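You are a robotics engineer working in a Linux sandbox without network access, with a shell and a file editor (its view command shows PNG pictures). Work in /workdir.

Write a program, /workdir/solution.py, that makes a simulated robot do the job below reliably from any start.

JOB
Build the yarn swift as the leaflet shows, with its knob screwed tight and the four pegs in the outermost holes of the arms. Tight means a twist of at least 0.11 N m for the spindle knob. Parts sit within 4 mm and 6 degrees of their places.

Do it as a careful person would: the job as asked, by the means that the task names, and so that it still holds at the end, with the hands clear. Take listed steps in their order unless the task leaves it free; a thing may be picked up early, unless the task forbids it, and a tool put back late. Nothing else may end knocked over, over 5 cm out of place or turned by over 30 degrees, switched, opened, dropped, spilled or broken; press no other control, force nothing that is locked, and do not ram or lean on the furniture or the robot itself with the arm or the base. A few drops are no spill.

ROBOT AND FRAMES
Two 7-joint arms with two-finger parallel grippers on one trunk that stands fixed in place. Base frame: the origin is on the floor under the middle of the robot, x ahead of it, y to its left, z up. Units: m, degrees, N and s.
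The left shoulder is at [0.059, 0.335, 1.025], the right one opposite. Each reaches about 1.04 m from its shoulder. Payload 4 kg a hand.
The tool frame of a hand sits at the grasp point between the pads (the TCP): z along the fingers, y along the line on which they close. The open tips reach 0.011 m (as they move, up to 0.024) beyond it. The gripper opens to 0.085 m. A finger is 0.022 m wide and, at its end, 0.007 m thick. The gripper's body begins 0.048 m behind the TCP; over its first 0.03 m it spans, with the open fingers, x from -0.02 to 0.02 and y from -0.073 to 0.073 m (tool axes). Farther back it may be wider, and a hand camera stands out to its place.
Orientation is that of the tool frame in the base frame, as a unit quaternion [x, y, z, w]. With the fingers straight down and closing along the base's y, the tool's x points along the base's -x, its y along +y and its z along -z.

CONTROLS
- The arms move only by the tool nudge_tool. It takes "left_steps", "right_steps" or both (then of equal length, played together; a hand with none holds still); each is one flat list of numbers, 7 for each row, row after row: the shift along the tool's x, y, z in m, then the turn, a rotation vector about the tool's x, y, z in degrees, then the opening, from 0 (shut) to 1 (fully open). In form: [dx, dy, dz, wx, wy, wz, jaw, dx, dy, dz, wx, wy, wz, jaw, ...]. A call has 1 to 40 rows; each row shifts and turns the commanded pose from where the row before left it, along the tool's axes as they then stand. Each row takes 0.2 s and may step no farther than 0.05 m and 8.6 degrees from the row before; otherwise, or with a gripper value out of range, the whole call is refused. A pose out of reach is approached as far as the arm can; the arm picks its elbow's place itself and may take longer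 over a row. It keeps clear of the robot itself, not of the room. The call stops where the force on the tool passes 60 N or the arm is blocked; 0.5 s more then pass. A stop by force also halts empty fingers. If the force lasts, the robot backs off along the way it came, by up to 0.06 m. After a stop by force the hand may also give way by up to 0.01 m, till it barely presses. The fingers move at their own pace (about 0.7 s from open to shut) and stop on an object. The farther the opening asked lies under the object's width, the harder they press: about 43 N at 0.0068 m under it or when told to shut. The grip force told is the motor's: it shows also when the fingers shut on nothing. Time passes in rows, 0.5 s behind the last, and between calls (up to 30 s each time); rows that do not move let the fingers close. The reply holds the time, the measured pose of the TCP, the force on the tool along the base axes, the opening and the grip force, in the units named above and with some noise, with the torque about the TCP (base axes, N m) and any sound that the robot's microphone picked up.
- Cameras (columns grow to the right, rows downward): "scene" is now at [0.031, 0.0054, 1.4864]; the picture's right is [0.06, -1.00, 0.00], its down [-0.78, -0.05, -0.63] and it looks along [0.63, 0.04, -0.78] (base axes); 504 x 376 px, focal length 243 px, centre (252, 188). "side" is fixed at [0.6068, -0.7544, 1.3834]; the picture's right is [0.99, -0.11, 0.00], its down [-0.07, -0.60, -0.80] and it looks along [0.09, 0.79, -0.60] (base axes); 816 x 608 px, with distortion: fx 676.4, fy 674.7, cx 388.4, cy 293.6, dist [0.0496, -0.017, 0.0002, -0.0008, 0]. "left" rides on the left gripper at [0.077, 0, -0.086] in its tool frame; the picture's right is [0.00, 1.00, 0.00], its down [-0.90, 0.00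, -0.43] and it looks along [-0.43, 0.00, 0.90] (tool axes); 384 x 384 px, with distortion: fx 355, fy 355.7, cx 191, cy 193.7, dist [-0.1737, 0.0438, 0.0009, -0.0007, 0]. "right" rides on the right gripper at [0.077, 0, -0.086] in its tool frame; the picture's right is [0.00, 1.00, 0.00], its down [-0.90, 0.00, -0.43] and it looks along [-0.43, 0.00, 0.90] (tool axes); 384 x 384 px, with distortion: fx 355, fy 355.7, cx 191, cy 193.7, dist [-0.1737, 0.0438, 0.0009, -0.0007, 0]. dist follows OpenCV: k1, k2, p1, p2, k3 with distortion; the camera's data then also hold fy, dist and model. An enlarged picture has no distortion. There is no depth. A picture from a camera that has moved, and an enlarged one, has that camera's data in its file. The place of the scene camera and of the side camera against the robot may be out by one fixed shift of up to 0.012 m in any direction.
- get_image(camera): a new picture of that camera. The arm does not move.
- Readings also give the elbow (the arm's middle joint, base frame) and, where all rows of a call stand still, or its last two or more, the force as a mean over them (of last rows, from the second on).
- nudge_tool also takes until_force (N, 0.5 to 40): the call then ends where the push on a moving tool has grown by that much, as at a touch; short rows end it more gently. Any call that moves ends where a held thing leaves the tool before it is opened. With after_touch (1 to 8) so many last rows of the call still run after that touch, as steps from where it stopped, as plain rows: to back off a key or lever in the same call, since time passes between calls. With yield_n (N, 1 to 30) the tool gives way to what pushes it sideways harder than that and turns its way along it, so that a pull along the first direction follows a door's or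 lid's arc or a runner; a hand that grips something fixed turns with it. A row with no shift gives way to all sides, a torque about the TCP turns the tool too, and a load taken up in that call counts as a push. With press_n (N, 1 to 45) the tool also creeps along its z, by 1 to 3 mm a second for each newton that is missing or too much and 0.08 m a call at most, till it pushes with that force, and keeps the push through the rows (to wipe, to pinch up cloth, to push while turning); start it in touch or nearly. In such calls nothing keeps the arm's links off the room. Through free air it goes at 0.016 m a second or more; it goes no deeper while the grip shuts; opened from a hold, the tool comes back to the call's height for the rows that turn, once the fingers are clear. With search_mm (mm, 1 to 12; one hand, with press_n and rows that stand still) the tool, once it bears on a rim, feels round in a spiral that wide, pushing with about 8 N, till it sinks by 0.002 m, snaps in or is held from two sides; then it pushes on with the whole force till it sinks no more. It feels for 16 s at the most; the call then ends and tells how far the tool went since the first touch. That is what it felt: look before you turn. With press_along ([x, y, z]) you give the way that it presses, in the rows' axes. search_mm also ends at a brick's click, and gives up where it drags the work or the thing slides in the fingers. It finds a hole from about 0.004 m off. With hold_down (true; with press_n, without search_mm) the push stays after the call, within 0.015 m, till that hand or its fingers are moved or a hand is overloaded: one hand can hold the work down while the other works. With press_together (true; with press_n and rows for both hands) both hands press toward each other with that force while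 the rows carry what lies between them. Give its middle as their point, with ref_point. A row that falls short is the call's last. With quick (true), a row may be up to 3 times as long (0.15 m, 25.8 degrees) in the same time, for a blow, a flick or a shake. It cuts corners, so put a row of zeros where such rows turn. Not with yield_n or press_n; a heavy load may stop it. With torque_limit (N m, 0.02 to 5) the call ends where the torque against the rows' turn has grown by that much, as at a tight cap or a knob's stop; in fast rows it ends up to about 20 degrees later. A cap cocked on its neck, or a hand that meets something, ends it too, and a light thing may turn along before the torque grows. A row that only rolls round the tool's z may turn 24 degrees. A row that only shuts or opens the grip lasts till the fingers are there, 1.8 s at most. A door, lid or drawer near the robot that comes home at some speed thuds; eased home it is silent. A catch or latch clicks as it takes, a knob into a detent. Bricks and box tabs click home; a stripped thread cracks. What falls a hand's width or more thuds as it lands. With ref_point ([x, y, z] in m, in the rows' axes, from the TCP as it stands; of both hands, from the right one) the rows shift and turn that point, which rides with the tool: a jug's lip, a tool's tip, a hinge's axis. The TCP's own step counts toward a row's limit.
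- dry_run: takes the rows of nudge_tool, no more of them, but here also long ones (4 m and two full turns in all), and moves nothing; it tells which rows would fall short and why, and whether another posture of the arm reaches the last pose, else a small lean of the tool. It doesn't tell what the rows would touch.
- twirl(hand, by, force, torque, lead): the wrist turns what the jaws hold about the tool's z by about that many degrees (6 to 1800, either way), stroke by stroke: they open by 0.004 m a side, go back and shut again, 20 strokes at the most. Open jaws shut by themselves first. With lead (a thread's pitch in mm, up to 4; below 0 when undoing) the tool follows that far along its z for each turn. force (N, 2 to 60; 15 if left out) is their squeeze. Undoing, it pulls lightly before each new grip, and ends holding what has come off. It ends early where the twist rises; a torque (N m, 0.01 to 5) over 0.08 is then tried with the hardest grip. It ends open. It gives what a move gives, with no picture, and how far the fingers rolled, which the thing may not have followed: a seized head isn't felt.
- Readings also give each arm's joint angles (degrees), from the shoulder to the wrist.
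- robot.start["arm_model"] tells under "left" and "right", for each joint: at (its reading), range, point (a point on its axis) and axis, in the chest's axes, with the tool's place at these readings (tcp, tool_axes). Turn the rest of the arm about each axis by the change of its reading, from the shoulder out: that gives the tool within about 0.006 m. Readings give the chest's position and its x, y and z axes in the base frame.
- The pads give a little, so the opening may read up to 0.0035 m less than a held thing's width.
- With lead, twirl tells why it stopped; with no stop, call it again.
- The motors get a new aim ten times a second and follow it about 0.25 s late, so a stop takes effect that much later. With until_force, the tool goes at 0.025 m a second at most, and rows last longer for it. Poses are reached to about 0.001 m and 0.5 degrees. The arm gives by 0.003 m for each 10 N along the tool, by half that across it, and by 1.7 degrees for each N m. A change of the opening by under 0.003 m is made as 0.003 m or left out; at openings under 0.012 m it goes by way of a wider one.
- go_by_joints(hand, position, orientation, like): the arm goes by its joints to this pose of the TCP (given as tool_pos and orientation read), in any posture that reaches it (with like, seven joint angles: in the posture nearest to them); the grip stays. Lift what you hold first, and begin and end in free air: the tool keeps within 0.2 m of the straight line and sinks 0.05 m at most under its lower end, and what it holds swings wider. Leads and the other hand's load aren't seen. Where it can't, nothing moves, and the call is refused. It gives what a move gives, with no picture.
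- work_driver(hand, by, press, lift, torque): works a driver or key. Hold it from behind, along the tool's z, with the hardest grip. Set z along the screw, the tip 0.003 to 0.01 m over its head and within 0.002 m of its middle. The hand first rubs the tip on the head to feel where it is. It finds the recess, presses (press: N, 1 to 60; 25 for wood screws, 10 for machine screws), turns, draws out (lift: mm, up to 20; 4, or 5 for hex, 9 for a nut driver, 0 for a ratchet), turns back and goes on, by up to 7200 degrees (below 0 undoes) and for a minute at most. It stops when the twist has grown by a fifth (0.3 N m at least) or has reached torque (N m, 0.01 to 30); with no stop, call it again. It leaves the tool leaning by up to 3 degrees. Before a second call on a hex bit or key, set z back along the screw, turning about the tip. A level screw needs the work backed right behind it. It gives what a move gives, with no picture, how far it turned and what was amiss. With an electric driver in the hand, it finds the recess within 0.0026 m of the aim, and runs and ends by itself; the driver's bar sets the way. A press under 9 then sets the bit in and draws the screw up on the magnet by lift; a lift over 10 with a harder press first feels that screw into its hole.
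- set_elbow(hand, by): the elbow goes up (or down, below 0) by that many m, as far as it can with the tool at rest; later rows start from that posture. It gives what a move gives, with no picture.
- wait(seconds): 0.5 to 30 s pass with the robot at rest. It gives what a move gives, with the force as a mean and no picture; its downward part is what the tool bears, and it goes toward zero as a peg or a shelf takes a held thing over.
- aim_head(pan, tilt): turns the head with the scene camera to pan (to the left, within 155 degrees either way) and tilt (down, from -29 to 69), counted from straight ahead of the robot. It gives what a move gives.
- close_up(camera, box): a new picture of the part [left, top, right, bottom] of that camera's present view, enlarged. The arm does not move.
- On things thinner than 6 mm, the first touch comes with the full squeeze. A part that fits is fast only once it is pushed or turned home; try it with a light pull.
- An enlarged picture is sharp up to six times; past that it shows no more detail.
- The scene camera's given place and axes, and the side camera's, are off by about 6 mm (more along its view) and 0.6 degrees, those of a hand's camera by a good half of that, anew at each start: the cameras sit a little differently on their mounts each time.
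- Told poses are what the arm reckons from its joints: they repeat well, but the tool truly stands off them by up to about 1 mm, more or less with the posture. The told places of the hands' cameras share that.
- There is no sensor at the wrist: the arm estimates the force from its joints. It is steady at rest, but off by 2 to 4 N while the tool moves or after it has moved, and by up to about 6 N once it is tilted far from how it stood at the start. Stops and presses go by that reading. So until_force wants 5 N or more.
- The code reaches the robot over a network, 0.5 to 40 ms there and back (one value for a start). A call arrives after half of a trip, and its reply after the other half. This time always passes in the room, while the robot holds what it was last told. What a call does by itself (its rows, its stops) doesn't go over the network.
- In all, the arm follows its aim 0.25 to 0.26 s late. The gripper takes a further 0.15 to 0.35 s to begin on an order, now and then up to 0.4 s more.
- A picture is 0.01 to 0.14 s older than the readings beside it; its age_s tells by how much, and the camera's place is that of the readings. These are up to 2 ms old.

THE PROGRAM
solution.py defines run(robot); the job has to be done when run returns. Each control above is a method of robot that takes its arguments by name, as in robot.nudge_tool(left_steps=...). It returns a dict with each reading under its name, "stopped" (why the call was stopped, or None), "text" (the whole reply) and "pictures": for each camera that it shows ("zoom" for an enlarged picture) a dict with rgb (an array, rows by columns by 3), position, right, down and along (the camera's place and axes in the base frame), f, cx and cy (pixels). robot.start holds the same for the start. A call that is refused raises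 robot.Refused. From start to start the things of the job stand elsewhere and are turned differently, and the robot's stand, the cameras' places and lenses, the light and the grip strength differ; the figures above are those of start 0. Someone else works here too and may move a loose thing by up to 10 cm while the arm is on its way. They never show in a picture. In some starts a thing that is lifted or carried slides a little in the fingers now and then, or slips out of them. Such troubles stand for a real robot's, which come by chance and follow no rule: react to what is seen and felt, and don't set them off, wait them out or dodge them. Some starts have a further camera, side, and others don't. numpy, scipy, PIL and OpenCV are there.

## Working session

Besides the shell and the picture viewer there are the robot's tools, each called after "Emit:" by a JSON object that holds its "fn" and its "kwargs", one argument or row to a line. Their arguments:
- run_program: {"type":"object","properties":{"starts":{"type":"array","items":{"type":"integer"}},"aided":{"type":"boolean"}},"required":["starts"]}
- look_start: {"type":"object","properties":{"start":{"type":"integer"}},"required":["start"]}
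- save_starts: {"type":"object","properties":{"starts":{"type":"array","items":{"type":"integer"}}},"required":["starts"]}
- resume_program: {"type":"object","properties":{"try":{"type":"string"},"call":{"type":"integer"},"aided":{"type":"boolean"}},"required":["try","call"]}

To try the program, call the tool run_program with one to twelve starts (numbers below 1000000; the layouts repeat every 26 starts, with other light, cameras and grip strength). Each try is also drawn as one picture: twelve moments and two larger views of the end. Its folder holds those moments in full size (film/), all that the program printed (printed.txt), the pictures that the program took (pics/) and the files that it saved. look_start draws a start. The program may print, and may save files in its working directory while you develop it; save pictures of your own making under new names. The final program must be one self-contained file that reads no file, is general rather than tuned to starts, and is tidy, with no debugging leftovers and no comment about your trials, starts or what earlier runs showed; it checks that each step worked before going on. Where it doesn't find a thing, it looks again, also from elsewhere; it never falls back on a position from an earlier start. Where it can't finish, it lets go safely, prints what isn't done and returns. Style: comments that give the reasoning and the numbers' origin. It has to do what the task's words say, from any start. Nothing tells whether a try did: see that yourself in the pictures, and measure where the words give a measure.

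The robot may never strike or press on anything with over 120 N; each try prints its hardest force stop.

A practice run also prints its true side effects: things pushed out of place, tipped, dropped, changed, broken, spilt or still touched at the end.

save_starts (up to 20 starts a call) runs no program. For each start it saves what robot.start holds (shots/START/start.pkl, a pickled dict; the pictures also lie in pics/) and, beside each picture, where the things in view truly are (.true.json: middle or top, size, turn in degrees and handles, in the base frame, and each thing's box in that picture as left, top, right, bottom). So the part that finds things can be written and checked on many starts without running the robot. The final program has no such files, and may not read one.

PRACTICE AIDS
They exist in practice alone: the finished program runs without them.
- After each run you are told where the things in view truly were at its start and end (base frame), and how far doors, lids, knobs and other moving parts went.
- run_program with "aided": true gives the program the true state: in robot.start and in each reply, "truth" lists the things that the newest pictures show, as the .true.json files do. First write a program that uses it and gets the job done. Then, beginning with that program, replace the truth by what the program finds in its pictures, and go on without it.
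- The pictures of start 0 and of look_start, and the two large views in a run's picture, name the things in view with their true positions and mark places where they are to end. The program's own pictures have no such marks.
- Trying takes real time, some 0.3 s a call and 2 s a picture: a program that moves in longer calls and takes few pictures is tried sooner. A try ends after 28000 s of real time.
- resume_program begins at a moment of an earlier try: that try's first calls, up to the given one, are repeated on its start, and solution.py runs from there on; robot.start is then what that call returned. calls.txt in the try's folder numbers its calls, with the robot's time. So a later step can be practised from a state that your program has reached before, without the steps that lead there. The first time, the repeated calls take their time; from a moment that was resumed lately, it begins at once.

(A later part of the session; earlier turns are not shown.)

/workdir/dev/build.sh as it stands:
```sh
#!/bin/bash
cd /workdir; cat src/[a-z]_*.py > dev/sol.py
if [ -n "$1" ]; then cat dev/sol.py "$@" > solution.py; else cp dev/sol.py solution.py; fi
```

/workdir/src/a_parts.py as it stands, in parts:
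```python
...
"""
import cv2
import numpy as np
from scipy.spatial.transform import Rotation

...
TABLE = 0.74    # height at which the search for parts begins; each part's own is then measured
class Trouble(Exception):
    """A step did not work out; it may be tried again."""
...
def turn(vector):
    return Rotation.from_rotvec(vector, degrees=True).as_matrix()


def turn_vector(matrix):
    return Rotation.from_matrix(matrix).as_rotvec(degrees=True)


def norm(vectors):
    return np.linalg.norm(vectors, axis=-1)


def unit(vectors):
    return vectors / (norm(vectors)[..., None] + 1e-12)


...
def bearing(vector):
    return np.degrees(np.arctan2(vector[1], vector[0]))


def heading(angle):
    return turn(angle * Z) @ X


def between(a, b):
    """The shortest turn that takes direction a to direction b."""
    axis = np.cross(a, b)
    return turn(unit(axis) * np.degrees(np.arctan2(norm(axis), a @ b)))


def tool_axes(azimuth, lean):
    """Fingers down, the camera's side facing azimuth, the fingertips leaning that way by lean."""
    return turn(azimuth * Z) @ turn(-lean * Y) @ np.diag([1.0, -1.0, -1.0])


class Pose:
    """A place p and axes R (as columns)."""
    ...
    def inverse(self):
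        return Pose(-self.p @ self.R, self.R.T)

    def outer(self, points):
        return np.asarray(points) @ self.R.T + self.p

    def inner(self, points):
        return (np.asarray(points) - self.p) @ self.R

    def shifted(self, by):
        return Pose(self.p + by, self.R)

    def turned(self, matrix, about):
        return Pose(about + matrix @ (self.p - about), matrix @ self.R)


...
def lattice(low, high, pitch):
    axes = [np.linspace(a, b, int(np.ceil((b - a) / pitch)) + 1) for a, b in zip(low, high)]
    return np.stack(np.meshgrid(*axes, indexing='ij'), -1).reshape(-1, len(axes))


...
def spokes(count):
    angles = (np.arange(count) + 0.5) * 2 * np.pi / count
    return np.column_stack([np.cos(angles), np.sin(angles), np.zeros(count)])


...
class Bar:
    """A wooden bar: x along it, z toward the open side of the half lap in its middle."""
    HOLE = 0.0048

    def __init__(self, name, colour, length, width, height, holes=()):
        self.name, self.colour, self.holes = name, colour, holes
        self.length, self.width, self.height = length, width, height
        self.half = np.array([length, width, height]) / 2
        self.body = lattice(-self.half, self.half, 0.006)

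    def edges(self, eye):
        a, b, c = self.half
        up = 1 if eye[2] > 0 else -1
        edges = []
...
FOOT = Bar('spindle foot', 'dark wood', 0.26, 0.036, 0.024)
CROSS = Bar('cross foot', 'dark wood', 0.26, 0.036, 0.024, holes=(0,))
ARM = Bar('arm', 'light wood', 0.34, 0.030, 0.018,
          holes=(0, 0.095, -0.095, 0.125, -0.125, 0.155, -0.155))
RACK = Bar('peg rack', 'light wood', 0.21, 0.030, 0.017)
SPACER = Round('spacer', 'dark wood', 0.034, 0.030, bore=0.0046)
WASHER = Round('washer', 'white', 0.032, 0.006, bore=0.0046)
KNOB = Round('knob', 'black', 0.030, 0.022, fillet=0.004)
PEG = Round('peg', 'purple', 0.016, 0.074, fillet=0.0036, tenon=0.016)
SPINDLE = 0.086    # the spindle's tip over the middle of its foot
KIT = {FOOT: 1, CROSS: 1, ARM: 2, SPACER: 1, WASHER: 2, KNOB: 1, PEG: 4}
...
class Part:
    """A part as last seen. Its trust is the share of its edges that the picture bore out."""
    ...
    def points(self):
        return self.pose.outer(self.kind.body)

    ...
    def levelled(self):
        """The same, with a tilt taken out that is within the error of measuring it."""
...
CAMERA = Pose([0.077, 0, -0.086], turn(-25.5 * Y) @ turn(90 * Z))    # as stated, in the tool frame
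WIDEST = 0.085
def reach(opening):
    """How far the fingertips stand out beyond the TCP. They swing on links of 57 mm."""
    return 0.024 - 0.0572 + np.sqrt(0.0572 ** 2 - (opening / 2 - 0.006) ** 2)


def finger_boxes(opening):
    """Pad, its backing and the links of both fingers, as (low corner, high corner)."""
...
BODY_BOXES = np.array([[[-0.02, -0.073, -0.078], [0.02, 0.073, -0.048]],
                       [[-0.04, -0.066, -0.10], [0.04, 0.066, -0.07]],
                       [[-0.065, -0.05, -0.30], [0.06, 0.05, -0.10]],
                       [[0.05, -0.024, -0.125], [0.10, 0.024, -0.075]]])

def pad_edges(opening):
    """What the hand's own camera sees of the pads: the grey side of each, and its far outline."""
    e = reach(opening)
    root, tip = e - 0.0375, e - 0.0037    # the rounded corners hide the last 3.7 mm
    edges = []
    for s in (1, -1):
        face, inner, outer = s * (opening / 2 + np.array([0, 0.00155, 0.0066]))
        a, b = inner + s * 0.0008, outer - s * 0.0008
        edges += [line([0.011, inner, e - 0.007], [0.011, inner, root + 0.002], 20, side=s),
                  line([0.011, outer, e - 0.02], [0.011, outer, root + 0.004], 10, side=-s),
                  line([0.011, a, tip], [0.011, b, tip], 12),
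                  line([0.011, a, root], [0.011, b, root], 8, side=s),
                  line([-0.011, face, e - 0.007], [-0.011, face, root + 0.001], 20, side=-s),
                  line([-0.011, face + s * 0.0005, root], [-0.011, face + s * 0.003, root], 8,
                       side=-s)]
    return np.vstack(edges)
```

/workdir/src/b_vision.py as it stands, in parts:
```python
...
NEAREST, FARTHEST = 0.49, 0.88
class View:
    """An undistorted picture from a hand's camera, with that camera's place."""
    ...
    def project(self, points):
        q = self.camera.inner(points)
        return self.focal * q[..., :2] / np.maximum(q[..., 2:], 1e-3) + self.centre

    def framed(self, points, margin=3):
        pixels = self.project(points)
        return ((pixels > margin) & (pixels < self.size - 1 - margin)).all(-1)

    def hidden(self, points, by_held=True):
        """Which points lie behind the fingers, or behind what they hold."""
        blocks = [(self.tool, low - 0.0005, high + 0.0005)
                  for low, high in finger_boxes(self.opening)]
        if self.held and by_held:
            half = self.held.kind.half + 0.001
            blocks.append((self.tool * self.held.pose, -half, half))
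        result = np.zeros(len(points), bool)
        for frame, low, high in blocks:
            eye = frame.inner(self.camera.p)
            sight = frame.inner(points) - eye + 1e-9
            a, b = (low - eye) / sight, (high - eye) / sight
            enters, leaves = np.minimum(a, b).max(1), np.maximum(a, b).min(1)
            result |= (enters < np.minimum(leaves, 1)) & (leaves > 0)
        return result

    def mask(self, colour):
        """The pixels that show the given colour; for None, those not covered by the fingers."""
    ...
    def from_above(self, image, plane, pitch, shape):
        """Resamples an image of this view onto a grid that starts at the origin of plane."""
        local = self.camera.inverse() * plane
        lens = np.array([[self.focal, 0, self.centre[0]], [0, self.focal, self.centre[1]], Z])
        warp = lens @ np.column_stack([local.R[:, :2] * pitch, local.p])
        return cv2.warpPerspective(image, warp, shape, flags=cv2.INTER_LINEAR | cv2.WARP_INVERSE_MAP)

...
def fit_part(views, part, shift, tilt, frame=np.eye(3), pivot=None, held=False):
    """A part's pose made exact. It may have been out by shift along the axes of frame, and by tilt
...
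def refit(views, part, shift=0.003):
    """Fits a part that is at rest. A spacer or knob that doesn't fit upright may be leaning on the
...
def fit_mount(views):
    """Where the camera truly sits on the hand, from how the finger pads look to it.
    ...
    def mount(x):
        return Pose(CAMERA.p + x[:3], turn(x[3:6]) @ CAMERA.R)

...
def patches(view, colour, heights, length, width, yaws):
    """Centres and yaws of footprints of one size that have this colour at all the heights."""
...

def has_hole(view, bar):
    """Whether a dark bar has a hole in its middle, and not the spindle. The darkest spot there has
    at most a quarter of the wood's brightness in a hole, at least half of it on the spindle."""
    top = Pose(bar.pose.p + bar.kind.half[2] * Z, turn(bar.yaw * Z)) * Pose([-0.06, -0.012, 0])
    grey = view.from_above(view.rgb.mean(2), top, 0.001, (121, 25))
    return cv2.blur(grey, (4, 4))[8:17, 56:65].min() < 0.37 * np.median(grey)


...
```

```bash
cd /workdir; python3 - <<'E'
p='src/a_parts.py'; s=open(p).read()
s=s.replace("""    HOLE = 0.0048

""","""    HOLE = 0.0048
    tenon = 0.0

""")
s=s.replace('''def pad_edges(''','''def gripper_boxes(*openings):
    return np.vstack([*map(finger_boxes, openings), BODY_BOXES])


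def lowest(tool, boxes):
    """The height of the lowest corner of boxes that ride on the tool."""
    return tool.p[2] + (boxes * tool.R[2]).min(1).sum(1).min()


def clearance(frame, boxes, points):
    """How near boxes that ride on a frame come to the points."""
    q = frame.inner(points)
    q = q[norm(q - q.clip(boxes.min((0, 1)), boxes.max((0, 1)))) < 0.03]
    return norm(q - q.clip(boxes[:, :1], boxes[:, 1:])).min(initial=0.03)


def pad_edges(''')
open(p,'w').write(s)

p='src/b_vision.py'; s=open(p).read()
old=s[s.index("def has_hole("):]
new='''def find_bars(view, choices, enlarge):
    """The bars that a view from high above shows. Which of the choices (kind, roll) each one is
    shows only in an enlarged picture of its lap."""
    model = choices[0][0]
    found = []
    for centre, yaw in patches(view, model.colour, (TABLE + 0.008, TABLE + model.height),
                               model.length, model.width, range(0, 180, 3)):
        guess = Pose(centre + (TABLE + 0.004 + model.height / 2) * Z, turn(yaw * Z))
        lap = enlarge(guess.outer([[-0.04, 0, 0], [0.04, 0, 0]]))
        fits = [refit([view, lap], Part(kind, guess * Pose(0 * Z, turn(roll * X))), 0.004)
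                for kind, roll in choices]
        found.append(max(fits, key=lambda bar: refit([lap], bar, 0.001).trust))
    return found


def find_rounds(view, kind):
    """The turned parts of one kind that a view from high above shows."""
    # Pegs stand in their rack, washers lie on posts, the others on a board or on the table.
    bottom = TABLE + (0.022 if kind is PEG else 0.014 if kind is WASHER else 0.003)
    side = 0.85 * kind.width    # a square of about the circle's area
    spots = patches(view, kind.colour, (bottom + 0.003, bottom + kind.height - 0.003), side, side, [0])
    return [refit([view], Part(kind, Pose(centre + (bottom + kind.height / 2) * Z)))
            for centre, _ in spots if NEAREST < centre[0] < FARTHEST]
'''
s=s.replace(old,new)
s=s.replace('''    def hidden(self''','''    def shows(self, part):
        return np.mean(self.framed(part.points) & ~self.hidden(part.points)) > 0.9

    def overlaps(self, part, other):
        """Whether the middle of part lies on other in this picture."""
        return norm(self.project(other.points) - self.project(part.pose.p)).min() < 6

    def hidden(self''')
open(p,'w').write(s)
E
cat > src/c_hand.py <<'E'


# ------------------------------------------------------------------------------------ hands

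class Hand:
    """One arm: its readings, its aim, its camera and what it holds.

    The arm rounds its aim to whole millimetres and half degrees, and rows to 0.1 mm and 0.1
    degrees. So the aim is kept track of here, row by row, and moves end on the millimetre grid.
    """

    def __init__(self, robot, name):
        self.robot, self.name = robot, name
        self.side = 1 if name == 'left' else -1
        chest = Pose(robot.start['chest position'], np.transpose(robot.start['chest axes']))
        model = robot.start['arm_model'][name]
        shoulder, elbow, wrist = np.array(model['point'])[[1, 3, 5]]
        self.shoulder = chest.outer(shoulder)
        self.span = norm(elbow - shoulder) + norm(wrist - elbow)
        self.wrist = -norm(model['tcp'] - wrist) * Z
        self.lens = robot.start['pictures'][name]
        self.mount, self.held, self.jaw = CAMERA, None, 1.0
        self.read(robot.start)

    def read(self, reply):
        """Takes in a reply. After a stop the arm's aim is the pose that it has reached."""
        def reading(key):
            return np.array(reply[f'{self.name}_{key}'])

        self.pose = Pose(reading('tool_pos'), Rotation.from_quat(reading('orientation')).as_matrix())
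        self.opening, self.joints = float(reading('opening')), reading('joint angles')
        self.stopped = reply.get('stopped')
        self.aim = self.pose
        if self.held and self.opening < self.held.kind.width - 0.004:
            self.held = None
            raise Trouble('it slipped out of the fingers')

    def swing(self, goal, like):
        """Goes to a pose by the joints, which also sets the aim exactly."""
        goal = Pose(goal.p.round(3), goal.R)
        self.read(self.robot.go_by_joints(hand=self.name, position=goal.p.tolist(),
                                          orientation=Rotation.from_matrix(goal.R).as_quat().tolist(),
                                          like=[float(angle) for angle in like]))
        if self.stopped:
            raise Trouble(self.stopped)
        self.aim, self.exact = goal, True

    def rows(self, way, step, most_turn):
        """The rows that lead through some poses, each with the aim after it."""
        rows, aim = [], self.aim
        for goal in way:
            begin, goal = aim, Pose(goal.p.round(3), goal.R)
            angle = norm(turn_vector(begin.R.T @ goal.R))
            count = int(max(norm(goal.p - begin.p) / step, angle / most_turn)) + 1
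            for i in range(count):
                change = aim.inverse() * blend(begin, goal, (i + 1) / count)
                shift, roll = change.p.round(4), turn_vector(change.R).round(1)
                aim = aim * Pose(shift, turn(roll))
                rows.append(([*shift, *roll, self.jaw], aim))
        return rows

    def steps(self, rows):
        return {f'{self.name}_steps': [float(value) for row, _ in rows for value in row]}

    def move(self, *way, step=0.035, **options):
        """Goes through some poses and comes to rest. With options, tells whether nothing stopped it."""
        rows = self.rows([*way, way[-1], way[-1]], step, 7)
        for first in range(0, len(rows), 40):
            batch = rows[first:first + 40]
            self.exact, exact = False, self.exact
            self.read(self.robot.nudge_tool(**self.steps(batch), **options))
            if self.stopped and options:
                return False
            if self.stopped or norm(self.pose.p - batch[-1][1].p) > 0.008:
                raise Trouble(self.stopped or f'the {self.name} hand fell short of its aim')
            self.aim, self.exact = batch[-1][1], exact
        return True

    def feel(self, goal, step=0.004):
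        """Moves till it is there or touches something. The force reading is out by up to 4 N."""
        return self.move(goal, step=step, until_force=6)

    def rise(self, by):
        self.move(self.aim.shifted(by * Z), step=0.02)

    def grip(self, opening):
        self.jaw = min(opening / WIDEST, 1.0)
        aim = self.aim
        self.read(self.robot.nudge_tool(**self.steps([([0] * 6 + [self.jaw], aim)])))
        if self.stopped:
            self.exact = False
        else:
            self.aim = aim

    def release(self):
        width, self.held = self.held.kind.width, None
        self.grip(width + 0.016)

    def twirl(self, **options):
        self.held, self.exact = None, False
        self.read(self.robot.twirl(hand=self.name, **options))
        self.jaw = min(self.opening / WIDEST, 1.0)

    def strain(self, tool):
        """How awkward a pose is: 0 when easy, infinite when it or the air just over it is out of reach."""
        stretch = norm(tool.outer(self.wrist) + 0.04 * Z - self.shoulder) / self.span
        azimuth = abs(bearing(np.cross(Z, tool.R[:, 1])))
        if stretch > 0.98 or azimuth > 100:
            return np.inf
        return 30 * max(stretch - 0.9, 0) + azimuth / 90

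    def can_reach(self, *way):
        reply = self.robot.dry_run(**self.steps(self.rows(way, 1.0, 120)))
        return 'every row is in reach' in reply['text']

    def picture(self, box):
        picture = self.robot.close_up(camera=self.name, box=[int(v) for v in box])['pictures']['zoom']
        return View(picture, self.pose, self.mount, self.opening, self.held)

    def look(self, points=None, margin=0.012):
        """A view of everything, or enlarged round some points. Past six times it gains nothing."""
        full = len(self.lens['rgb'])
        if points is None:
            return self.picture([0, 0, full, full])
        q = (self.pose * self.mount).inner(points).reshape(-1, 3)
        flat = (q[:, :2] / q[:, 2:].clip(0.01)).clip(-0.7, 0.7)
        pixels = self.lens['f'] * flat * (1 + self.lens['dist'][0] * norm(flat)[:, None] ** 2)
        pixels = (pixels + [self.lens['cx'], self.lens['cy']]).clip(0, full)
        size = np.ptp(pixels, axis=0).max() + 2 * margin * self.lens['f'] / q[:, 2].mean()
        size = int(np.clip(size, full / 6, full))
        left, top = ((pixels.min(0) + pixels.max(0) - size) / 2).clip(0, full - size).astype(int)
        return self.picture([left, top, left + size, top + size])

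    def calibrate(self):
        """Finds the camera's true place on the hand from the pads at two openings."""
        self.mount, views = CAMERA, []
        for opening in (0.05, 0.02):
            self.grip(opening)
            views.append(self.picture(np.array([1, 2, 5, 6]) * len(self.lens['rgb']) / 6))
        self.grip(WIDEST)
        self.mount, support = fit_mount(views)
        return support > 0.7

    def check_hold(self, *earlier):
        """Measures how the held part lies in the fingers. The pads leave it free only to slide
        between them and to turn about the line on which they close. Returns the view."""
        view = self.look(self.pose.outer(self.held.points), 0.008)
        pitch = 1.5 if self.held.kind is WASHER else 4    # a washer's pitch hardly shows from above
        for views, slack in (([view, *earlier], 1), ([view], 1), ([view], 3)):
            held = fit_part(views, self.held, np.array([2, 0.3, 2]) * slack / 1000,
                            [0.3, pitch * slack, 0.3], pivot=0 * Z, held=True)
            if held.trust > 0.6:
                self.held = held
                return view
        raise Trouble('it does not lie in the fingers as it should')
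E
cat > src/d_job.py <<'E'


# -------------------------------------------------------------------------------------- job

# How each kind may be gripped, the first entries preferred: the lean of the fingers, how far the
# part's middle is ahead of the TCP, and how far the fingertips stay over the part's underside.
# With a lean near 25 the camera looks straight down on the part's hole, and the spindle can rise
# in front of the gripper's body. The knob is gripped upright, as the wrist has to turn it.
GRIPS = {FOOT: ((25, 15, 33), (0.06,), (0.008,)),
         CROSS: ((22, 14, 30), (0.055, 0.075), (0.004, 0.012)),
         ARM: ((22, 14, 30), (0.055, 0.075), (0.003, 0.008)),
         SPACER: ((30, 22, 38), (0.006,), (0.012,)),
         WASHER: ((30, 20, 12), (0.005,), (-0.003, 0.001)),
         KNOB: ((0,), (0.0,), (0.008,)),
         PEG: ((22, 28, 34), (0.006,), (0.043,))}
# Grips that only serve to bring a part out into the open.
MOVING_GRIPS = {FOOT: ((20, 5), (0.09, -0.06), (0.008,)),
                CROSS: ((20, 5), (0.0, -0.05, 0.1, -0.1), (0.004, 0.012)),
                ARM: ((20, 5), (0.0, -0.05, 0.11, -0.11, 0.145), (0.003, 0.008)),
                SPACER: ((10, 45, -10), (0.003,), (0.012, 0.018)),
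                WASHER: ((0, 40), (0.0,), (0.001,)),
                KNOB: ((20, 30, 40), (0.004,), (0.008,)),
                PEG: ((10, 45), (0.003,), (0.043,))}
# What goes on the spindle, as the leaflet shows it: the kind, whether its notch looks down, its turn
# against the spindle foot, and the height of its middle over the foot's middle.
STACK = [(CROSS, True, 90, 0.0), (SPACER, False, 0, 0.027), (WASHER, False, 0, 0.045),
         (ARM, False, 45, 0.057), (ARM, True, 135, 0.057), (WASHER, False, 0, 0.069),
         (KNOB, False, 0, 0.084)]
OUTERMOST = 0.155
ELBOW_UP = (0, 20, 0, 100, 0, 35, 0)    # joint angles that leave room to both sides of this pose
MIDDLE = np.array([0.63, -0.03, TABLE])    # both hands reach this, the right one with upright fingers
MAP, MAP_PITCH, MAP_SHAPE = Pose([0.4, -0.7, TABLE]), 0.005, (120, 280)


def grips(part, table):
    """The tool poses at which a part may be gripped, each with its cost."""
    kind = part.kind
    if isinstance(kind, Bar):
        frame, azimuths = part.pose * Pose(0 * Z, turn(180 * part.flipped * X)), (0, 180)
    else:
        frame, azimuths = Pose(part.pose.p, between(Z, part.pose.R[:, 2])), range(-90, 91, 15)
    for (i, lean), (j, ahead), (k, toe) in itertools.product(*map(enumerate, table[kind])):
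        height = toe - kind.half[2] - lowest(Pose(0 * Z, tool_axes(0, lean)), finger_boxes(kind.width))
        for azimuth in azimuths:
            yield (0.5 * i + 0.5 * j + 1.5 * k,
                   frame * Pose(height * Z - ahead * heading(azimuth), tool_axes(azimuth, lean)))


def approach(hand, held, seat):
    """The easiest tool pose that puts a held part on its seat, and its strain."""
    angles = (0, 180) if isinstance(held.kind, Bar) else range(0, 360, 15)
    tools = [seat.turned(turn(angle * Z), seat.p) * held.pose.inverse() for angle in angles]
    return min(((tool, hand.strain(tool)) for tool in tools), key=lambda option: option[1])


class Builder:
    def __init__(self, robot):
        self.hands = [Hand(robot, 'left'), Hand(robot, 'right')]
        self.loose, self.built, self.fixtures = [], [], []
        self.bare = np.zeros(MAP_SHAPE[::-1], np.float32)    # where the table top has been seen

    # ----- getting about

    def obstacles(self, but=None):
        parts = self.loose + self.built + self.fixtures
        return np.vstack([np.empty((0, 3))] + [part.points for part in parts if part is not but])

    def travel(self, hand, goal):
        """Up, across and down again, 15 mm clear of everything but no higher: a part that slips
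        out should not fall far."""
        things = self.obstacles()
        gripper = gripper_boxes(hand.opening)
        if hand.held:
            half, tenon = hand.held.kind.half, hand.held.kind.tenon
            load = np.array([[-half - tenon * Z, half]])
        for height in max(hand.aim.p[2], goal.p[2]) + np.arange(0, 0.2, 0.01):
            a, b = (Pose([*pose.p[:2], height], pose.R) for pose in (hand.aim, goal))
            count = int(norm(a.p - b.p) / 0.02 + norm(turn_vector(a.R.T @ b.R)) / 8) + 2
            if all(clearance(tool, gripper, things) > 0.015 and
                   (not hand.held or clearance(tool * hand.held.pose, load, things) > 0.015)
                   for tool in (blend(a, b, share) for share in np.linspace(0, 1, count))):
                break
        if not hand.exact:
            hand.move(a)
            hand.swing(a, hand.joints)
        hand.move(a, b, goal)

    def rest(self, hand):
        return Pose([0.58, hand.side * 0.4, TABLE + 0.29], tool_axes(0, 25))

    def take_turn(self, hand):
        """Gets the other hand out of the way."""
        for other in self.hands:
            if other is not hand and norm(other.aim.p - self.rest(other).p) > 0.01:
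                self.travel(other, self.rest(other))

    def hand_for(self, spot):
        return self.hands[0] if spot[1] > 0 else self.hands[1]

    # ----- finding things

    def overlook(self, spot):
        """Looks straight down on a spot from 0.4 m, which takes in 0.24 m all round, and takes stock."""
        hand = self.hand_for(spot)
        self.take_turn(hand)
        place = [np.clip(spot[0] - 0.034, 0.55, 0.68), spot[1], TABLE + 0.29]
        self.travel(hand, Pose(place, tool_axes(0, 25)))
        hand.grip(WIDEST)
        view = hand.look()
        self.bare = np.maximum(self.bare, view.from_above(view.mask('table'), MAP, MAP_PITCH, MAP_SHAPE))
        self.take_stock(view, hand.look)

    def take_stock(self, view, enlarge):
        """Brings the list of loose parts up to date. Of each kind it keeps as many as are still to be
        built in, the most trusted ones; a part that is no longer where it was loses trust."""
        def wanted(kind):
            return KIT[kind] - sum(part.kind is kind for part in self.built)

        seen = []
        for choices in (((FOOT, 0), (CROSS, 180)), ((ARM, 0), (ARM, 180))):
            if any(wanted(kind) for kind, _ in choices):
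                seen += find_bars(view, choices, enlarge)
        for kind in filter(wanted, (SPACER, WASHER, KNOB, PEG)):
            seen += find_rounds(view, kind)
        fresh = []
        for part in seen:    # what is seen on another part of its colour is a piece of that part
            if part.trust > 0.55 and not any(view.overlaps(part, other) for other in self.built + fresh
                                             if other.kind.colour == part.kind.colour):
                fresh.append(part.levelled())
        for part in self.loose:
            if not any(view.overlaps(part, other) for other in fresh
                       if other.kind.colour == part.kind.colour):
                fresh.append(Part(part.kind, part.pose, part.trust * (0.4 if view.shows(part) else 1)))
        fresh.sort(key=lambda part: -part.trust)
        self.loose = [part for kind in KIT for part in [p for p in fresh if p.kind is kind][:wanted(kind)]]

    def survey(self, x=0.66, shift=0.0):
        for y in (0.36, 0.12, -0.1, -0.33):
            self.overlook([x, y + shift])

    def locate(self, kind, flipped, choice):
        """A loose part of the given kind, freshly seen from above. Near ones come first, so that the
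        hand, which leans back, has nothing behind it."""
        def known():
            return sorted((part for part in self.loose if part.kind is kind and part.flipped == flipped
                           and part.trust > 0.5), key=lambda part: part.pose.p[0])

        for search in (None, (0.66, 0.0), (0.58, 0.08), (0.72, -0.08)):
            if search:
                self.survey(*search)
            if known():
                self.overlook(known()[choice % len(known())].pose.p)
            if known():
                return known()[choice % len(known())]
        raise Trouble('it is nowhere to be seen')

    def room_for(self, footprint, radius, but=None):
        """The spot nearest to the middle where a footprint lies on bare table, and nothing stands
        within 25 mm of it, or at the height of the arms within the radius."""
        # Closing the map by 75 mm wipes out loose parts and shadows, but not boards or the floor.
        bare = cv2.morphologyEx(np.uint8(self.bare > 0.5), cv2.MORPH_CLOSE, np.ones((15, 15)))
        things = self.obstacles(but)
        nearest = cKDTree(things[:, :2])
        tall = things[things[:, 2] > TABLE + 0.05, :2]
        spots = MIDDLE + lattice([-0.08, -0.5, 0], [0.12, 0.5, 0], MAP_PITCH)
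        for spot in spots[np.argsort(norm(spots - MIDDLE))]:
            column, row, _ = np.rint(MAP.inner(spot + footprint) / MAP_PITCH).astype(int).T
            if (bare[row.clip(0, MAP_SHAPE[1] - 1), column.clip(0, MAP_SHAPE[0] - 1)].all()
                    and nearest.query((spot + footprint)[:, :2])[0].min() > 0.025
                    and norm(tall - spot[:2]).min(initial=1) > radius):
                return spot
        raise Trouble('there is no room on the table')

    # ----- picking up and putting down

    def plan(self, part, seat, table, hands):
        """The best way to grip a part such that it can be put on its seat: hand, tool pose, opening."""
        kind, things = part.kind, self.obstacles(but=part)
        things = things[norm(things - part.pose.p) < 0.35]
        floor = min(part.points[:, 2].min(), TABLE + 0.006)    # the boards are 6 mm thick
        options = []
        for (cost, tool), hand in itertools.product(grips(part, table), hands):
            cost += hand.strain(tool)
            if cost == np.inf or lowest(tool, gripper_boxes(kind.width)) < floor + 0.0005:
                continue
            place, strain = approach(hand, Part(kind, tool.inverse() * part.pose), seat)
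            for narrow, spare in enumerate((0.02, 0.013, 0.007)):
                room = clearance(tool, gripper_boxes(kind.width, kind.width + spare), things)
                if room > 0.001 and strain < np.inf:
                    crowding = 3 * max(1 - room / 0.008, 0)
                    options.append((cost + strain + crowding + 0.6 * narrow, hand, tool, place,
                                    kind.width + spare))
        for _, hand, tool, place, opening in sorted(options, key=lambda option: option[0])[:30]:
            if hand.can_reach(tool.shifted(0.08 * Z), tool, tool.shifted(0.08 * Z),
                              place.shifted(0.04 * Z), place):
                return hand, tool, opening
        return None

    def pick(self, part, seat, table):
        """Grips a part and lifts it. Returns the hand, or None if the table has no grip that fits.

        Someone may move the part while the hand is on its way. So it is looked at from the side, from
        just above, and once more between the open fingers, and has to be found in the same place.
        """
        def look_again(*earlier, most=0.003):
            view = hand.look(part.points)
            again = refit([view], part)
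            if again.trust < 0.5 or norm((again.pose.p - part.pose.p)[:2]) > most:
                raise Trouble('it is no longer where it was')
            part.pose = (refit([view, *earlier], again) if earlier else again).levelled().pose
            return view

        def above(tool, by):
            """Straight over a grip, the fingertips that far over the part."""
            return tool.shifted((part.points[:, 2].max() + by - lowest(tool, finger_boxes(0.03))) * Z)

        plan = self.plan(part, seat, table, self.hands)
        if not plan:
            return None
        hand, tool, opening = plan
        self.take_turn(hand)
        self.travel(hand, above(tool, 0.05).shifted(0.04 * hand.side * np.sign(
            (hand.shoulder - tool.p) @ tool.R[:, 1]) * hand.side * unit(tool.R[:, 1] * (X + Y))))
        first = look_again(most=0.008)
        self.travel(hand, above(tool, 0.02))
        look_again(first)
        plan = self.plan(part, seat, table, [hand])
        if not plan:
            return None
        _, tool, opening = plan
        hand.grip(opening)
        self.travel(hand, above(tool, 0.02))
        if not hand.feel(tool):
            raise Trouble('the fingers met something on their way down')
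        look_again()
        hand.grip(0)
        if abs(hand.opening - part.kind.width) > 0.003:
            raise Trouble('the fingers did not close on it')
        self.loose.remove(part)
        hand.held = Part(part.kind, hand.pose.inverse() * part.pose)
        hand.held.pose.p[1] = 0
        hand.rise(0.04)
        hand.check_hold()
        return hand

    def put_down(self, hand, seat):
        """Sets the held part on the table and lets go."""
        self.travel(hand, approach(hand, hand.held, seat)[0].shifted(0.03 * Z))
        hand.check_hold()
        tool, _ = approach(hand, hand.held, seat)
        hand.move(tool.shifted(0.02 * Z))
        hand.feel(tool.shifted(-0.001 * Z), step=0.003)
        part = Part(hand.held.kind, hand.pose * hand.held.pose).levelled()
        hand.release()
        hand.rise(0.05)
        self.loose.append(part)
        return part

    def free_seat(self, part):
        """A pose in the open where a part can stand upright, with room for the fingers."""
        kind = part.kind
        footprint = lattice(-(kind.half + 0.025) * (X + Y), (kind.half + 0.025) * (X + Y), 0.01)
        spot = self.room_for(footprint, 0.08, but=part)
        return Pose(spot + (kind.half[2] + kind.tenon) * Z, turn(180 * part.flipped * X))

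    def fetch(self, kind, flipped, seat, choice):
        """Picks up a part so that it can go on its seat, by way of a free spot if it has to."""
        for _ in range(3):
            part = self.locate(kind, flipped, choice)
            hand = self.pick(part, seat, GRIPS)
            if hand:
                return hand
            aside = self.free_seat(part)
            hand = self.pick(part, aside, GRIPS) or self.pick(part, aside, MOVING_GRIPS)
            if not hand:
                break
            self.put_down(hand, aside)
        raise Trouble('the fingers have no room to grip it')

    # ----- building

    def sight_target(self, hand, seat, target, pivot):
        """Holds the part level over its seat, and measures the target (the spindle's tip, or an arm
        by one of its holes at the pivot) from two sides. Returns the target and the whole views."""
        kind = hand.held.kind
        over = Pose([*seat.p[:2], pivot[2] + kind.half[2] + kind.tenon + 0.018], seat.R)
        tool, _ = approach(hand, hand.held, over)
        side = unit(tool.R[:, 1] * (X + Y))
        # A bar hides the target unless it is held aside, a turned part unless it is held back.
        back, aside = (0, 0.036) if isinstance(kind, Bar) else (0.035, 0.022)
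        views, holds = [], []
        for way in (1, -1):
            self.travel(hand, tool.shifted(way * aside * side - back * np.cross(Z, side)))
            views.append(hand.look(pivot, 0.012 if target.kind is Tip else 0.03))
            holds.append(hand.check_hold(*holds))
        return fit_part(views, target, 0.003, 0.3 if target.kind is Tip else [0.5, 0.5, 1],
                        pivot=pivot), holds

    def enter(self, hand, seat, mouth, depth):
        """Lowers the held part onto the spindle's tip, or into a hole, at the point mouth. The hand
        can only stand on the millimetre grid: where the part catches, it tries the next best point."""
        kind = hand.held.kind
        under = kind.half[2] + kind.tenon
        nose = 0 * Z if seat.R[2, 2] < 0 else -under * Z    # under a notch, the hole starts halfway
        for attempt in range(6):
            over = Pose(mouth + (under + 0.005) * Z, seat.R)
            tool, _ = approach(hand, hand.held, over) if isinstance(kind, Bar) else (
                Pose(0 * Z, between(hand.pose.R @ hand.held.pose.R[:, 2], Z) @ hand.pose.R), 0)
            hand.move(Pose(over.p - tool.R @ hand.held.pose.p, tool.R))
            ideal = mouth - hand.pose.R @ hand.held.pose.outer(nose)
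            grid = ideal.round(3) + lattice([-0.001, -0.001, 0], [0.001, 0.001, 0], 0.001)
            aim = Pose(grid[np.argsort(norm(grid - ideal))[attempt]], hand.pose.R)
            hand.move(Pose([*aim.p[:2], hand.aim.p[2]], aim.R))
            hand.feel(aim.shifted(-0.007 * Z), step=0.002)
            hand.check_hold()
            if (hand.pose * hand.held.pose).outer(nose)[2] < mouth[2] - depth:
                return
            hand.move(aim.shifted((under + nose[2] + 0.005) * Z))
        raise Trouble('it does not go in')

    def sink(self, hand, height):
        """Lowers the held part till its middle is at the given height. Where it catches, as half laps
        with their 0.3 mm of play do, the hand circles by a millimetre under a light push."""
        def left():
            return (hand.pose * hand.held.pose).p[2] - height

        line = hand.aim
        for _ in range(4):
            hand.feel(Pose([*line.p[:2], hand.pose.p[2] - left()], line.R), step=0.003)
            hand.check_hold()
            if left() < 0.0025:
                return
            pressing = Pose([*line.p[:2], hand.pose.p[2] - 0.001], line.R)
            hand.move(*[pressing.shifted(0.0011 * way) for way in spokes(8) for _ in range(2)], pressing)
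        raise Trouble('it does not go down to its seat')

    def inspect(self, hand, part):
        """Measures a part of the swift from two sides, with the camera 0.19 m over its top."""
        top = max(part.points[:, 2].max(), self.built[0].pose.p[2] + SPINDLE if self.built else 0)
        axes = hand.aim.R
        place = [*part.pose.p[:2], top] - axes @ hand.mount.outer(0.19 * Z)
        views = []
        for way in (1, -1):
            self.travel(hand, Pose(place + way * 0.025 * axes[:, 1], axes))
            views.append(hand.look(part.points))
        return refit(views, part)

    def accept(self, hand, kind, seat):
        """Lets go, and counts the part as built in if it is then seen on its seat."""
        if hand.held:
            hand.release()
        part = Part(kind, seat)
        self.loose.append(part)
        hand.rise(0.05)
        found = self.inspect(hand, part)
        if found.trust < 0.4 or norm(found.pose.p - seat.p) > 0.004:
            raise Trouble('it is not on its seat')
        self.loose.remove(part)
        self.built.append(found.levelled())

    def set_foot(self, choice):
        """Moves the spindle foot to where the whole swift has room, lying across the robot's front."""
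        foot = self.locate(FOOT, False, choice)
        bar = lattice([-0.135, -0.025, 0], [0.135, 0.025, 0], 0.01)
        spot = self.room_for(np.vstack([bar, bar[:, [1, 0, 2]]]), ARM.half[0] + 0.02, but=foot)
        seat = Pose(spot + FOOT.half[2] * Z, turn(90 * Z))
        hand = self.fetch(FOOT, False, seat, choice)
        foot = self.put_down(hand, seat)
        self.loose.remove(foot)
        self.accept(hand, FOOT, foot.pose)

    def stack(self, kind, flipped, angle, height, choice):
        """Puts one part on the spindle."""
        def seat():
            return Pose(foot.pose.p + height * Z, turn(yaw * Z) @ turn(180 * flipped * X))

        foot = self.built[0]
        # A bar with its notch down has to lie square to the bar before it, however that one lies.
        mate = self.built[-1] if flipped else None
        yaw = mate.yaw + 90 if mate else foot.yaw + angle
        hand = self.fetch(kind, flipped, seat(), choice)
        expected = foot.pose.p + SPINDLE * Z
        tip, views = self.sight_target(hand, seat(), Part(Tip, Pose(expected)), expected)
        if tip.trust < 0.5:
            raise Trouble('the spindle is not where it was')
        for part in self.built:
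            part.pose = part.pose.shifted(tip.pose.p - expected)
        if mate:
            yaw = refit(views, mate, 0.001).yaw + 90
        self.enter(hand, seat(), tip.pose.p, 0.003 if kind is KNOB else 0.004)
        if kind is KNOB:
            self.screw(hand)
        else:
            # The fingertips stand out 3 mm under a washer, so that slides the last of the way.
            self.sink(hand, seat().p[2] + (0.004 if kind is WASHER else 0.0005))
        self.accept(hand, kind, seat())

    def screw(self, hand):
        """Turns the knob down its 1.25 mm thread, some six and a half turns, until it is tight."""
        for _ in range(4):
            hand.twirl(by=1080, force=15, torque=0.2, lead=1.25)
            if hand.stopped:
                break
        if 'torque' not in (hand.stopped or ''):
            raise Trouble(hand.stopped or 'it does not get tight')
        hand.grip(KNOB.width + 0.016)

    def holes(self):
        """The mouths of the four outermost holes, each with its arm; opposite ones follow each other,
        the farthest first."""
        arms = [part for part in self.built if part.kind is ARM]
        ends = [(arm, arm.pose.outer(end * OUTERMOST * X) + ARM.half[2] * Z)
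                for arm in arms for end in (1, -1)]
        return ends

    def set_peg(self, index, choice):
        arm, mouth = self.holes()[index]
        hand = self.fetch(PEG, False, Pose(mouth + PEG.half[2] * Z), choice)
        found, _ = self.sight_target(hand, Pose(mouth), arm, mouth)
        if found.trust < 0.5:
            raise Trouble('the arm is not where it was')
        mouth = found.pose.outer(arm.pose.inner(mouth))
        seat = Pose(mouth + PEG.half[2] * Z)
        self.enter(hand, seat, mouth, 0.004)
        self.sink(hand, seat.p[2] + 0.001)
        self.accept(hand, PEG, seat)

    def recover(self):
        """After trouble: what a hand still holds goes to a free spot, and the hands go up."""
        for hand in self.hands:
            if hand.held:
                self.put_down(hand, self.free_seat(Part(hand.held.kind, hand.pose * hand.held.pose)))
            else:
                if hand.jaw == 0:
                    hand.grip(hand.opening + 0.012)
                self.travel(hand, Pose([*hand.aim.p[:2], max(hand.aim.p[2], TABLE + 0.2)], hand.aim.R))

    def get_ready(self):
        for hand in self.hands:
            hand.swing(Pose([0.62, hand.side * 0.3, TABLE + 0.26], tool_axes(0, 25)), ELBOW_UP)
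        for hand in self.hands:
            for y in (0.4, 0.25, 0.33):    # another background helps where the pads don't stand out
                hand.move(Pose([0.58, hand.side * y, TABLE + 0.29], hand.aim.R))
                if hand.calibrate():
                    break
        self.survey()
        pegs = np.array(sorted(part.pose.p.tolist() for part in self.loose if part.kind is PEG))
        if len(pegs) > 1:
            self.fixtures.append(Part(RACK, Pose([*pegs.mean(0)[:2], TABLE + 0.006 + RACK.half[2]],
                                                 turn(bearing(pegs[-1] - pegs[0]) * Z))))

    def build(self):
        steps = [(FOOT.name, self.set_foot, ())]
        steps += [(layer[0].name, self.stack, layer) for layer in STACK]
        steps += [(PEG.name, self.set_peg, (index,)) for index in range(4)]
        self.get_ready()
        for name, step, arguments in steps:
            for attempt in range(6):
                try:
                    step(*arguments, attempt // 2)
                    print(f'{name}: in place')
                    break
                except Trouble as trouble:
                    print(f'{name}: {trouble}')
                    self.recover()
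            else:
                return
        for hand in self.hands:
            self.travel(hand, self.rest(hand))


def run(robot):
    Builder(robot).build()
E
sed -i 's/^import cv2$/import itertools\n\nimport cv2/; s/^from scipy.spatial.transform import Rotation/from scipy.spatial import cKDTree\nfrom scipy.spatial.transform import Rotation/' src/a_parts.py
cat > dev/dbg.py <<'E'


# ---- development only
import pickle as _pk, time as _time, traceback as _tb, os as _os
np.set_printoptions(precision=2,suppress=True,linewidth=170)
REPLAY=None; UPTO=0; STOP_AT_TROUBLE=False
class Logger:
    def __init__(s,robot,old=None,upto=0):
        s.robot=robot; s.Refused=getattr(robot,'Refused',ValueError); s.old=old; s.upto=upto
        s.start=old[0][2] if old else robot.start; s.log=[('start',{},s.start)]; s.truth=[]; s.clock=0; s.last=s.start
    def __getattr__(s,name):
        def call(**kw):
            n=len(s.log)
            if s.old and n<=s.upto:
                if n>=len(s.old): raise SystemExit('log ended')
                if s.old[n][0]!=name:
                    if name=='dry_run': return {'text':'every row is in reach'}
                    while s.old[n][0]=='dry_run': s.log.append(s.old[n]); n+=1
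                    if s.old[n][0]!=name: raise SystemExit(f'replay differs at {n}: {name} for {s.old[n][0]}')
                packed=s.old[n][2]; r=dict(packed)
                if r.get('pictures'): r['pictures']={k:dict(v,rgb=cv2.imdecode(v['rgb'],1)) for k,v in r['pictures'].items()}
            else:
                r=getattr(s.robot,name)(**kw); packed=dict(r)
                if r.get('pictures'): packed['pictures']={k:dict(v,rgb=cv2.imencode('.png',v['rgb'])[1]) for k,v in r['pictures'].items()}
            s.log.append((name,kw,packed)); s.clock=r.get('clock',s.clock)
            if 'left_force' in r: s.last=r
            if r.get('pictures') and 'truth' in r: t=r['truth']; s.truth=t['things'] if isinstance(t,dict) else t
            if r.get('stopped'): say('   stop:',r['stopped'][:70])
            if name=='dry_run' and 'every row' not in r['text']: say('   dry:',r['text'][:110])
            for k in r:
                if 'sound' in k or 'heard' in k: say('   SOUND',r[k])
            return r
        return call
LG=None; DETAIL=[]
def say(*a):
    t=' '.join(str(x) for x in a); DETAIL.append(f'[{len(LG.log)-1} {LG.clock:.0f}s] {t}')
    if ECHO: _print(DETAIL[-1])
ECHO=False; _print=print
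def print(*a):
    say('##',*a)
    if not ECHO and 'in place' not in a[0]: _print(f'[{len(LG.log)-1}]',*a)
_NAMES={FOOT:'spindle foot',CROSS:'cross foot',ARM:'swift arm',SPACER:'spindle spacer',WASHER:'nylon washer',KNOB:'spindle knob',PEG:'yarn peg',Tip:'spindle foot'}
def versus(part,pose=None):
    pose=pose or part.pose; k=part.kind; ts=[t for t in LG.truth if t['name']==_NAMES[k]]; o=f"{getattr(k,'name','tip')} {np.round(pose.p*1000,1)} tilt {Part(k,pose).tilt:.1f} q {part.trust:.2f}"
    if isinstance(k,Bar): o+=f' yaw {Part(k,pose).yaw:.1f}'
    if ts:
        off=Z*{FOOT:-.037,PEG:.008,Tip:.049}.get(k,0); t=min(ts,key=lambda t:norm(t['centre']+off-pose.p))
        o+=f" | err {np.round((pose.p-t['centre']-off)*1000,1)} tilt {t['tilt']}"+(f" yaw {t['yaw']}" if isinstance(k,Bar) else '')
    return o
def after(cls,name,fn):
    f=getattr(cls,name)
    def g(*a,**k):
        r=f(*a,**k); fn(r,*a,**k); return r
    setattr(cls,name,g)
after(Hand,'check_hold',lambda r,h,*e:say('  hold',versus(h.held,h.pose*h.held.pose),'in hand',h.held.pose.p*1000))
after(Hand,'feel',lambda r,h,g,**k:say('  feel',r,(h.pose.p-g.p.round(3))*1000,'F',LG.last[h.name+'_force']))
after(Hand,'calibrate',lambda r,h:say('  mount',r,(h.mount.p-CAMERA.p)*1000))
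after(Hand,'twirl',lambda r,h,**k:say('  twirl',LG.last.get('fingers rolled'),h.pose.p*1000,h.opening))
after(Builder,'inspect',lambda r,*a:say('  inspect',versus(r)))
after(Builder,'sight_target',lambda r,*a:say('  target',versus(r[0])))
after(Builder,'plan',lambda r,b,p,*a:say('  plan',versus(p),r and (r[0].name,round(float(bearing(np.cross(Z,r[1].R[:,1])))),round(float(np.degrees(np.arcsin(r[1].R[2,0])))),round(r[2],3))))
after(Builder,'room_for',lambda r,*a,**k:say('  room',r*1000))
after(Builder,'overlook',lambda r,b,s:say('  stock',' '.join(f"{p.kind.name[:3]}{'v'*int(p.flipped)}{p.pose.p[0]*1000:.0f},{p.pose.p[1]*1000:.0f}"+(f"({p.trust:.2f})" if p.trust<.75 else '') for p in b.loose)))
_run=run
def run(robot):
    global LG
    LG=Logger(robot,_pk.load(open(REPLAY,'rb')) if REPLAY else None,UPTO)
    try: _run(LG)
    except Exception: _print(_tb.format_exc()[-900:])
    finally:
        if robot is not None:
            _pk.dump(LG.log,open('log.pkl','wb')); open('detail.txt','w').write('\n'.join(DETAIL)+'\n')
        _print('calls',len(LG.log),'clock',LG.clock,'cpu %.0f'%_time.process_time())
E
dev/build.sh dev/dbg.py; python3 -c "import solution"; python3 -m pyflakes dev/sol.py 2>&1 | head
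```

```text
python3.13: No module named pyflakes
```

```bash
cd /workdir; python3 - <<'E'
p='src/c_hand.py'; s=open(p).read()
s=s.replace("""        self.mount, self.held, self.jaw = CAMERA, None, 1.0
""","""        self.mount, self.held, self.jaw = CAMERA, None, 1.0
        self.exact = False    # whether the aim is known exactly; a stop blurs it by about 0.1 degrees
""")
open(p,'w').write(s)
p='src/d_job.py'; s=open(p).read()
s=s.replace("""        self.travel(hand, above(tool, 0.05).shifted(0.04 * hand.side * np.sign(
            (hand.shoulder - tool.p) @ tool.R[:, 1]) * hand.side * unit(tool.R[:, 1] * (X + Y))))
""","""        side = unit(tool.R[:, 1] * (X + Y))
        self.travel(hand, above(tool, 0.04).shifted(0.04 * side * np.sign((hand.shoulder - tool.p) @ side)))
""")
s=s.replace("        hand.move(a, b, goal)\n","        hand.move(a, a, b, b, goal)    # a pause at each corner, as the arm follows 0.25 s late\n")
s=s.replace("for attempt in range(6):\n                try","for attempt in range(2):\n                try")
open(p,'w').write(s)
E
dev/build.sh dev/dbg.py; python3 -c "import solution"
```

```text
(no output)
```

Emit:
{"fn": "run_program", "kwargs": {
  "starts": [0],
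  "aided": true
}}

```text
start 0: the program ran to its end; ended at 478 s after 342 calls; force stops 0; side effects: ys arm2 is still touched; picture: runs/015_start0/film.png
truly, at the start (base frame, m): spindle foot middle [0.678, -0.037, 0.789], turned 156.0 degrees; cross foot middle [0.69, 0.225, 0.758], turned 1.0 degrees; spindle spacer middle [0.536, -0.324, 0.755], turned 141.0 degrees; nylon washer middle [0.735, -0.335, 0.757], turned -90.0 degrees; nylon washer middle [0.795, -0.335, 0.757], turned -90.0 degrees; swift arm middle [0.688, 0.293, 0.755], turned 1.0 degrees; swift arm middle [0.687, 0.359, 0.755], turned 1.0 degrees; yarn peg middle [0.615, -0.255, 0.792], turned -90.0 degrees; yarn peg middle [0.672, -0.255, 0.792], turned -90.0 degrees; yarn peg middle [0.729, -0.255, 0.792], turned -90.0 degrees; yarn peg middle [0.786, -0.255, 0.792], turned -90.0 degrees; spindle knob middle [0.672, -0.335, 0.757], turned 0.0 degrees; arm board middle [0.688, 0.293, 0.743], turned -89.0 degrees; peg board middle [0.7, -0.295, 0.751], turned -90.0 degrees
truly, at the end (base frame, m): spindle foot middle [0.63, -0.03, 0.789], turned -90.0 degrees; cross foot middle [0.629, -0.03, 0.752], turned 0.0 degrees; spindle spacer middle [0.629, -0.03, 0.779], turned 138.0 degrees; nylon washer middle [0.629, -0.031, 0.797], turned -105.0 degrees; nylon washer middle [0.795, -0.335, 0.757], turned -90.0 degrees; swift arm middle [0.629, -0.03, 0.809], turned -45.0 degrees; swift arm middle [0.648, -0.146, 0.867], turned 31.0 degrees; yarn peg middle [0.615, -0.255, 0.792], turned -90.0 degrees; yarn peg middle [0.672, -0.255, 0.792], turned -90.0 degrees; yarn peg middle [0.729, -0.255, 0.792], turned -90.0 degrees; yarn peg middle [0.786, -0.255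, 0.792], turned -90.0 degrees; spindle knob middle [0.672, -0.335, 0.757], turned 0.0 degrees; peg board middle [0.7, -0.295, 0.751], turned -90.0 degrees
[280] arm: it is nowhere to be seen
[339] arm: it does not go down to its seat
n
    Builder(robot).build()
    ~~~~~~~~~~~~~~~~~~~~^^
  File "solution.py", line 1217, in build
    self.recover()
    ~~~~~~~~~~~~^^
  File "solution.py", line 1184, in recover
    self.put_down(hand, self.free_seat(Part(hand.held.kind, hand.pose * hand.held.pose)))
    ~~~~~~~~~~~~~^^^^^^^^^^^^^^^^^^^^^^^^^^^^^^^^^^^^^^^^^^^^^^^^^^^^^^^^^^^^^^^^^^^^^^^^
  File "solution.py", line 1000, in put_down
    self.travel(hand, approach(hand, hand.held, seat)[0].shifted(0.03 * Z))
    ~~~~~~~~~~~^^^^^^^^^^^^^^^^^^^^^^^^^^^^^^^^^^^^^^^^^^^^^^^^^^^^^^^^^^^^
  File "solution.py", line 838, in travel
    hand.move(a, a, b, b, goal)    # a pause at each corner, as the arm follows 0.25 s late
    ~~~~~~~~~^^^^^^^^^^^^^^^^^^
  File "solution.py", line 672, in move
    raise Trouble(self.stopped or f'the {self.name} hand fell short of its aim')
<run_path>.Trouble: the left hand fell short of its aim

calls 343 clock 477.8 cpu 44
```

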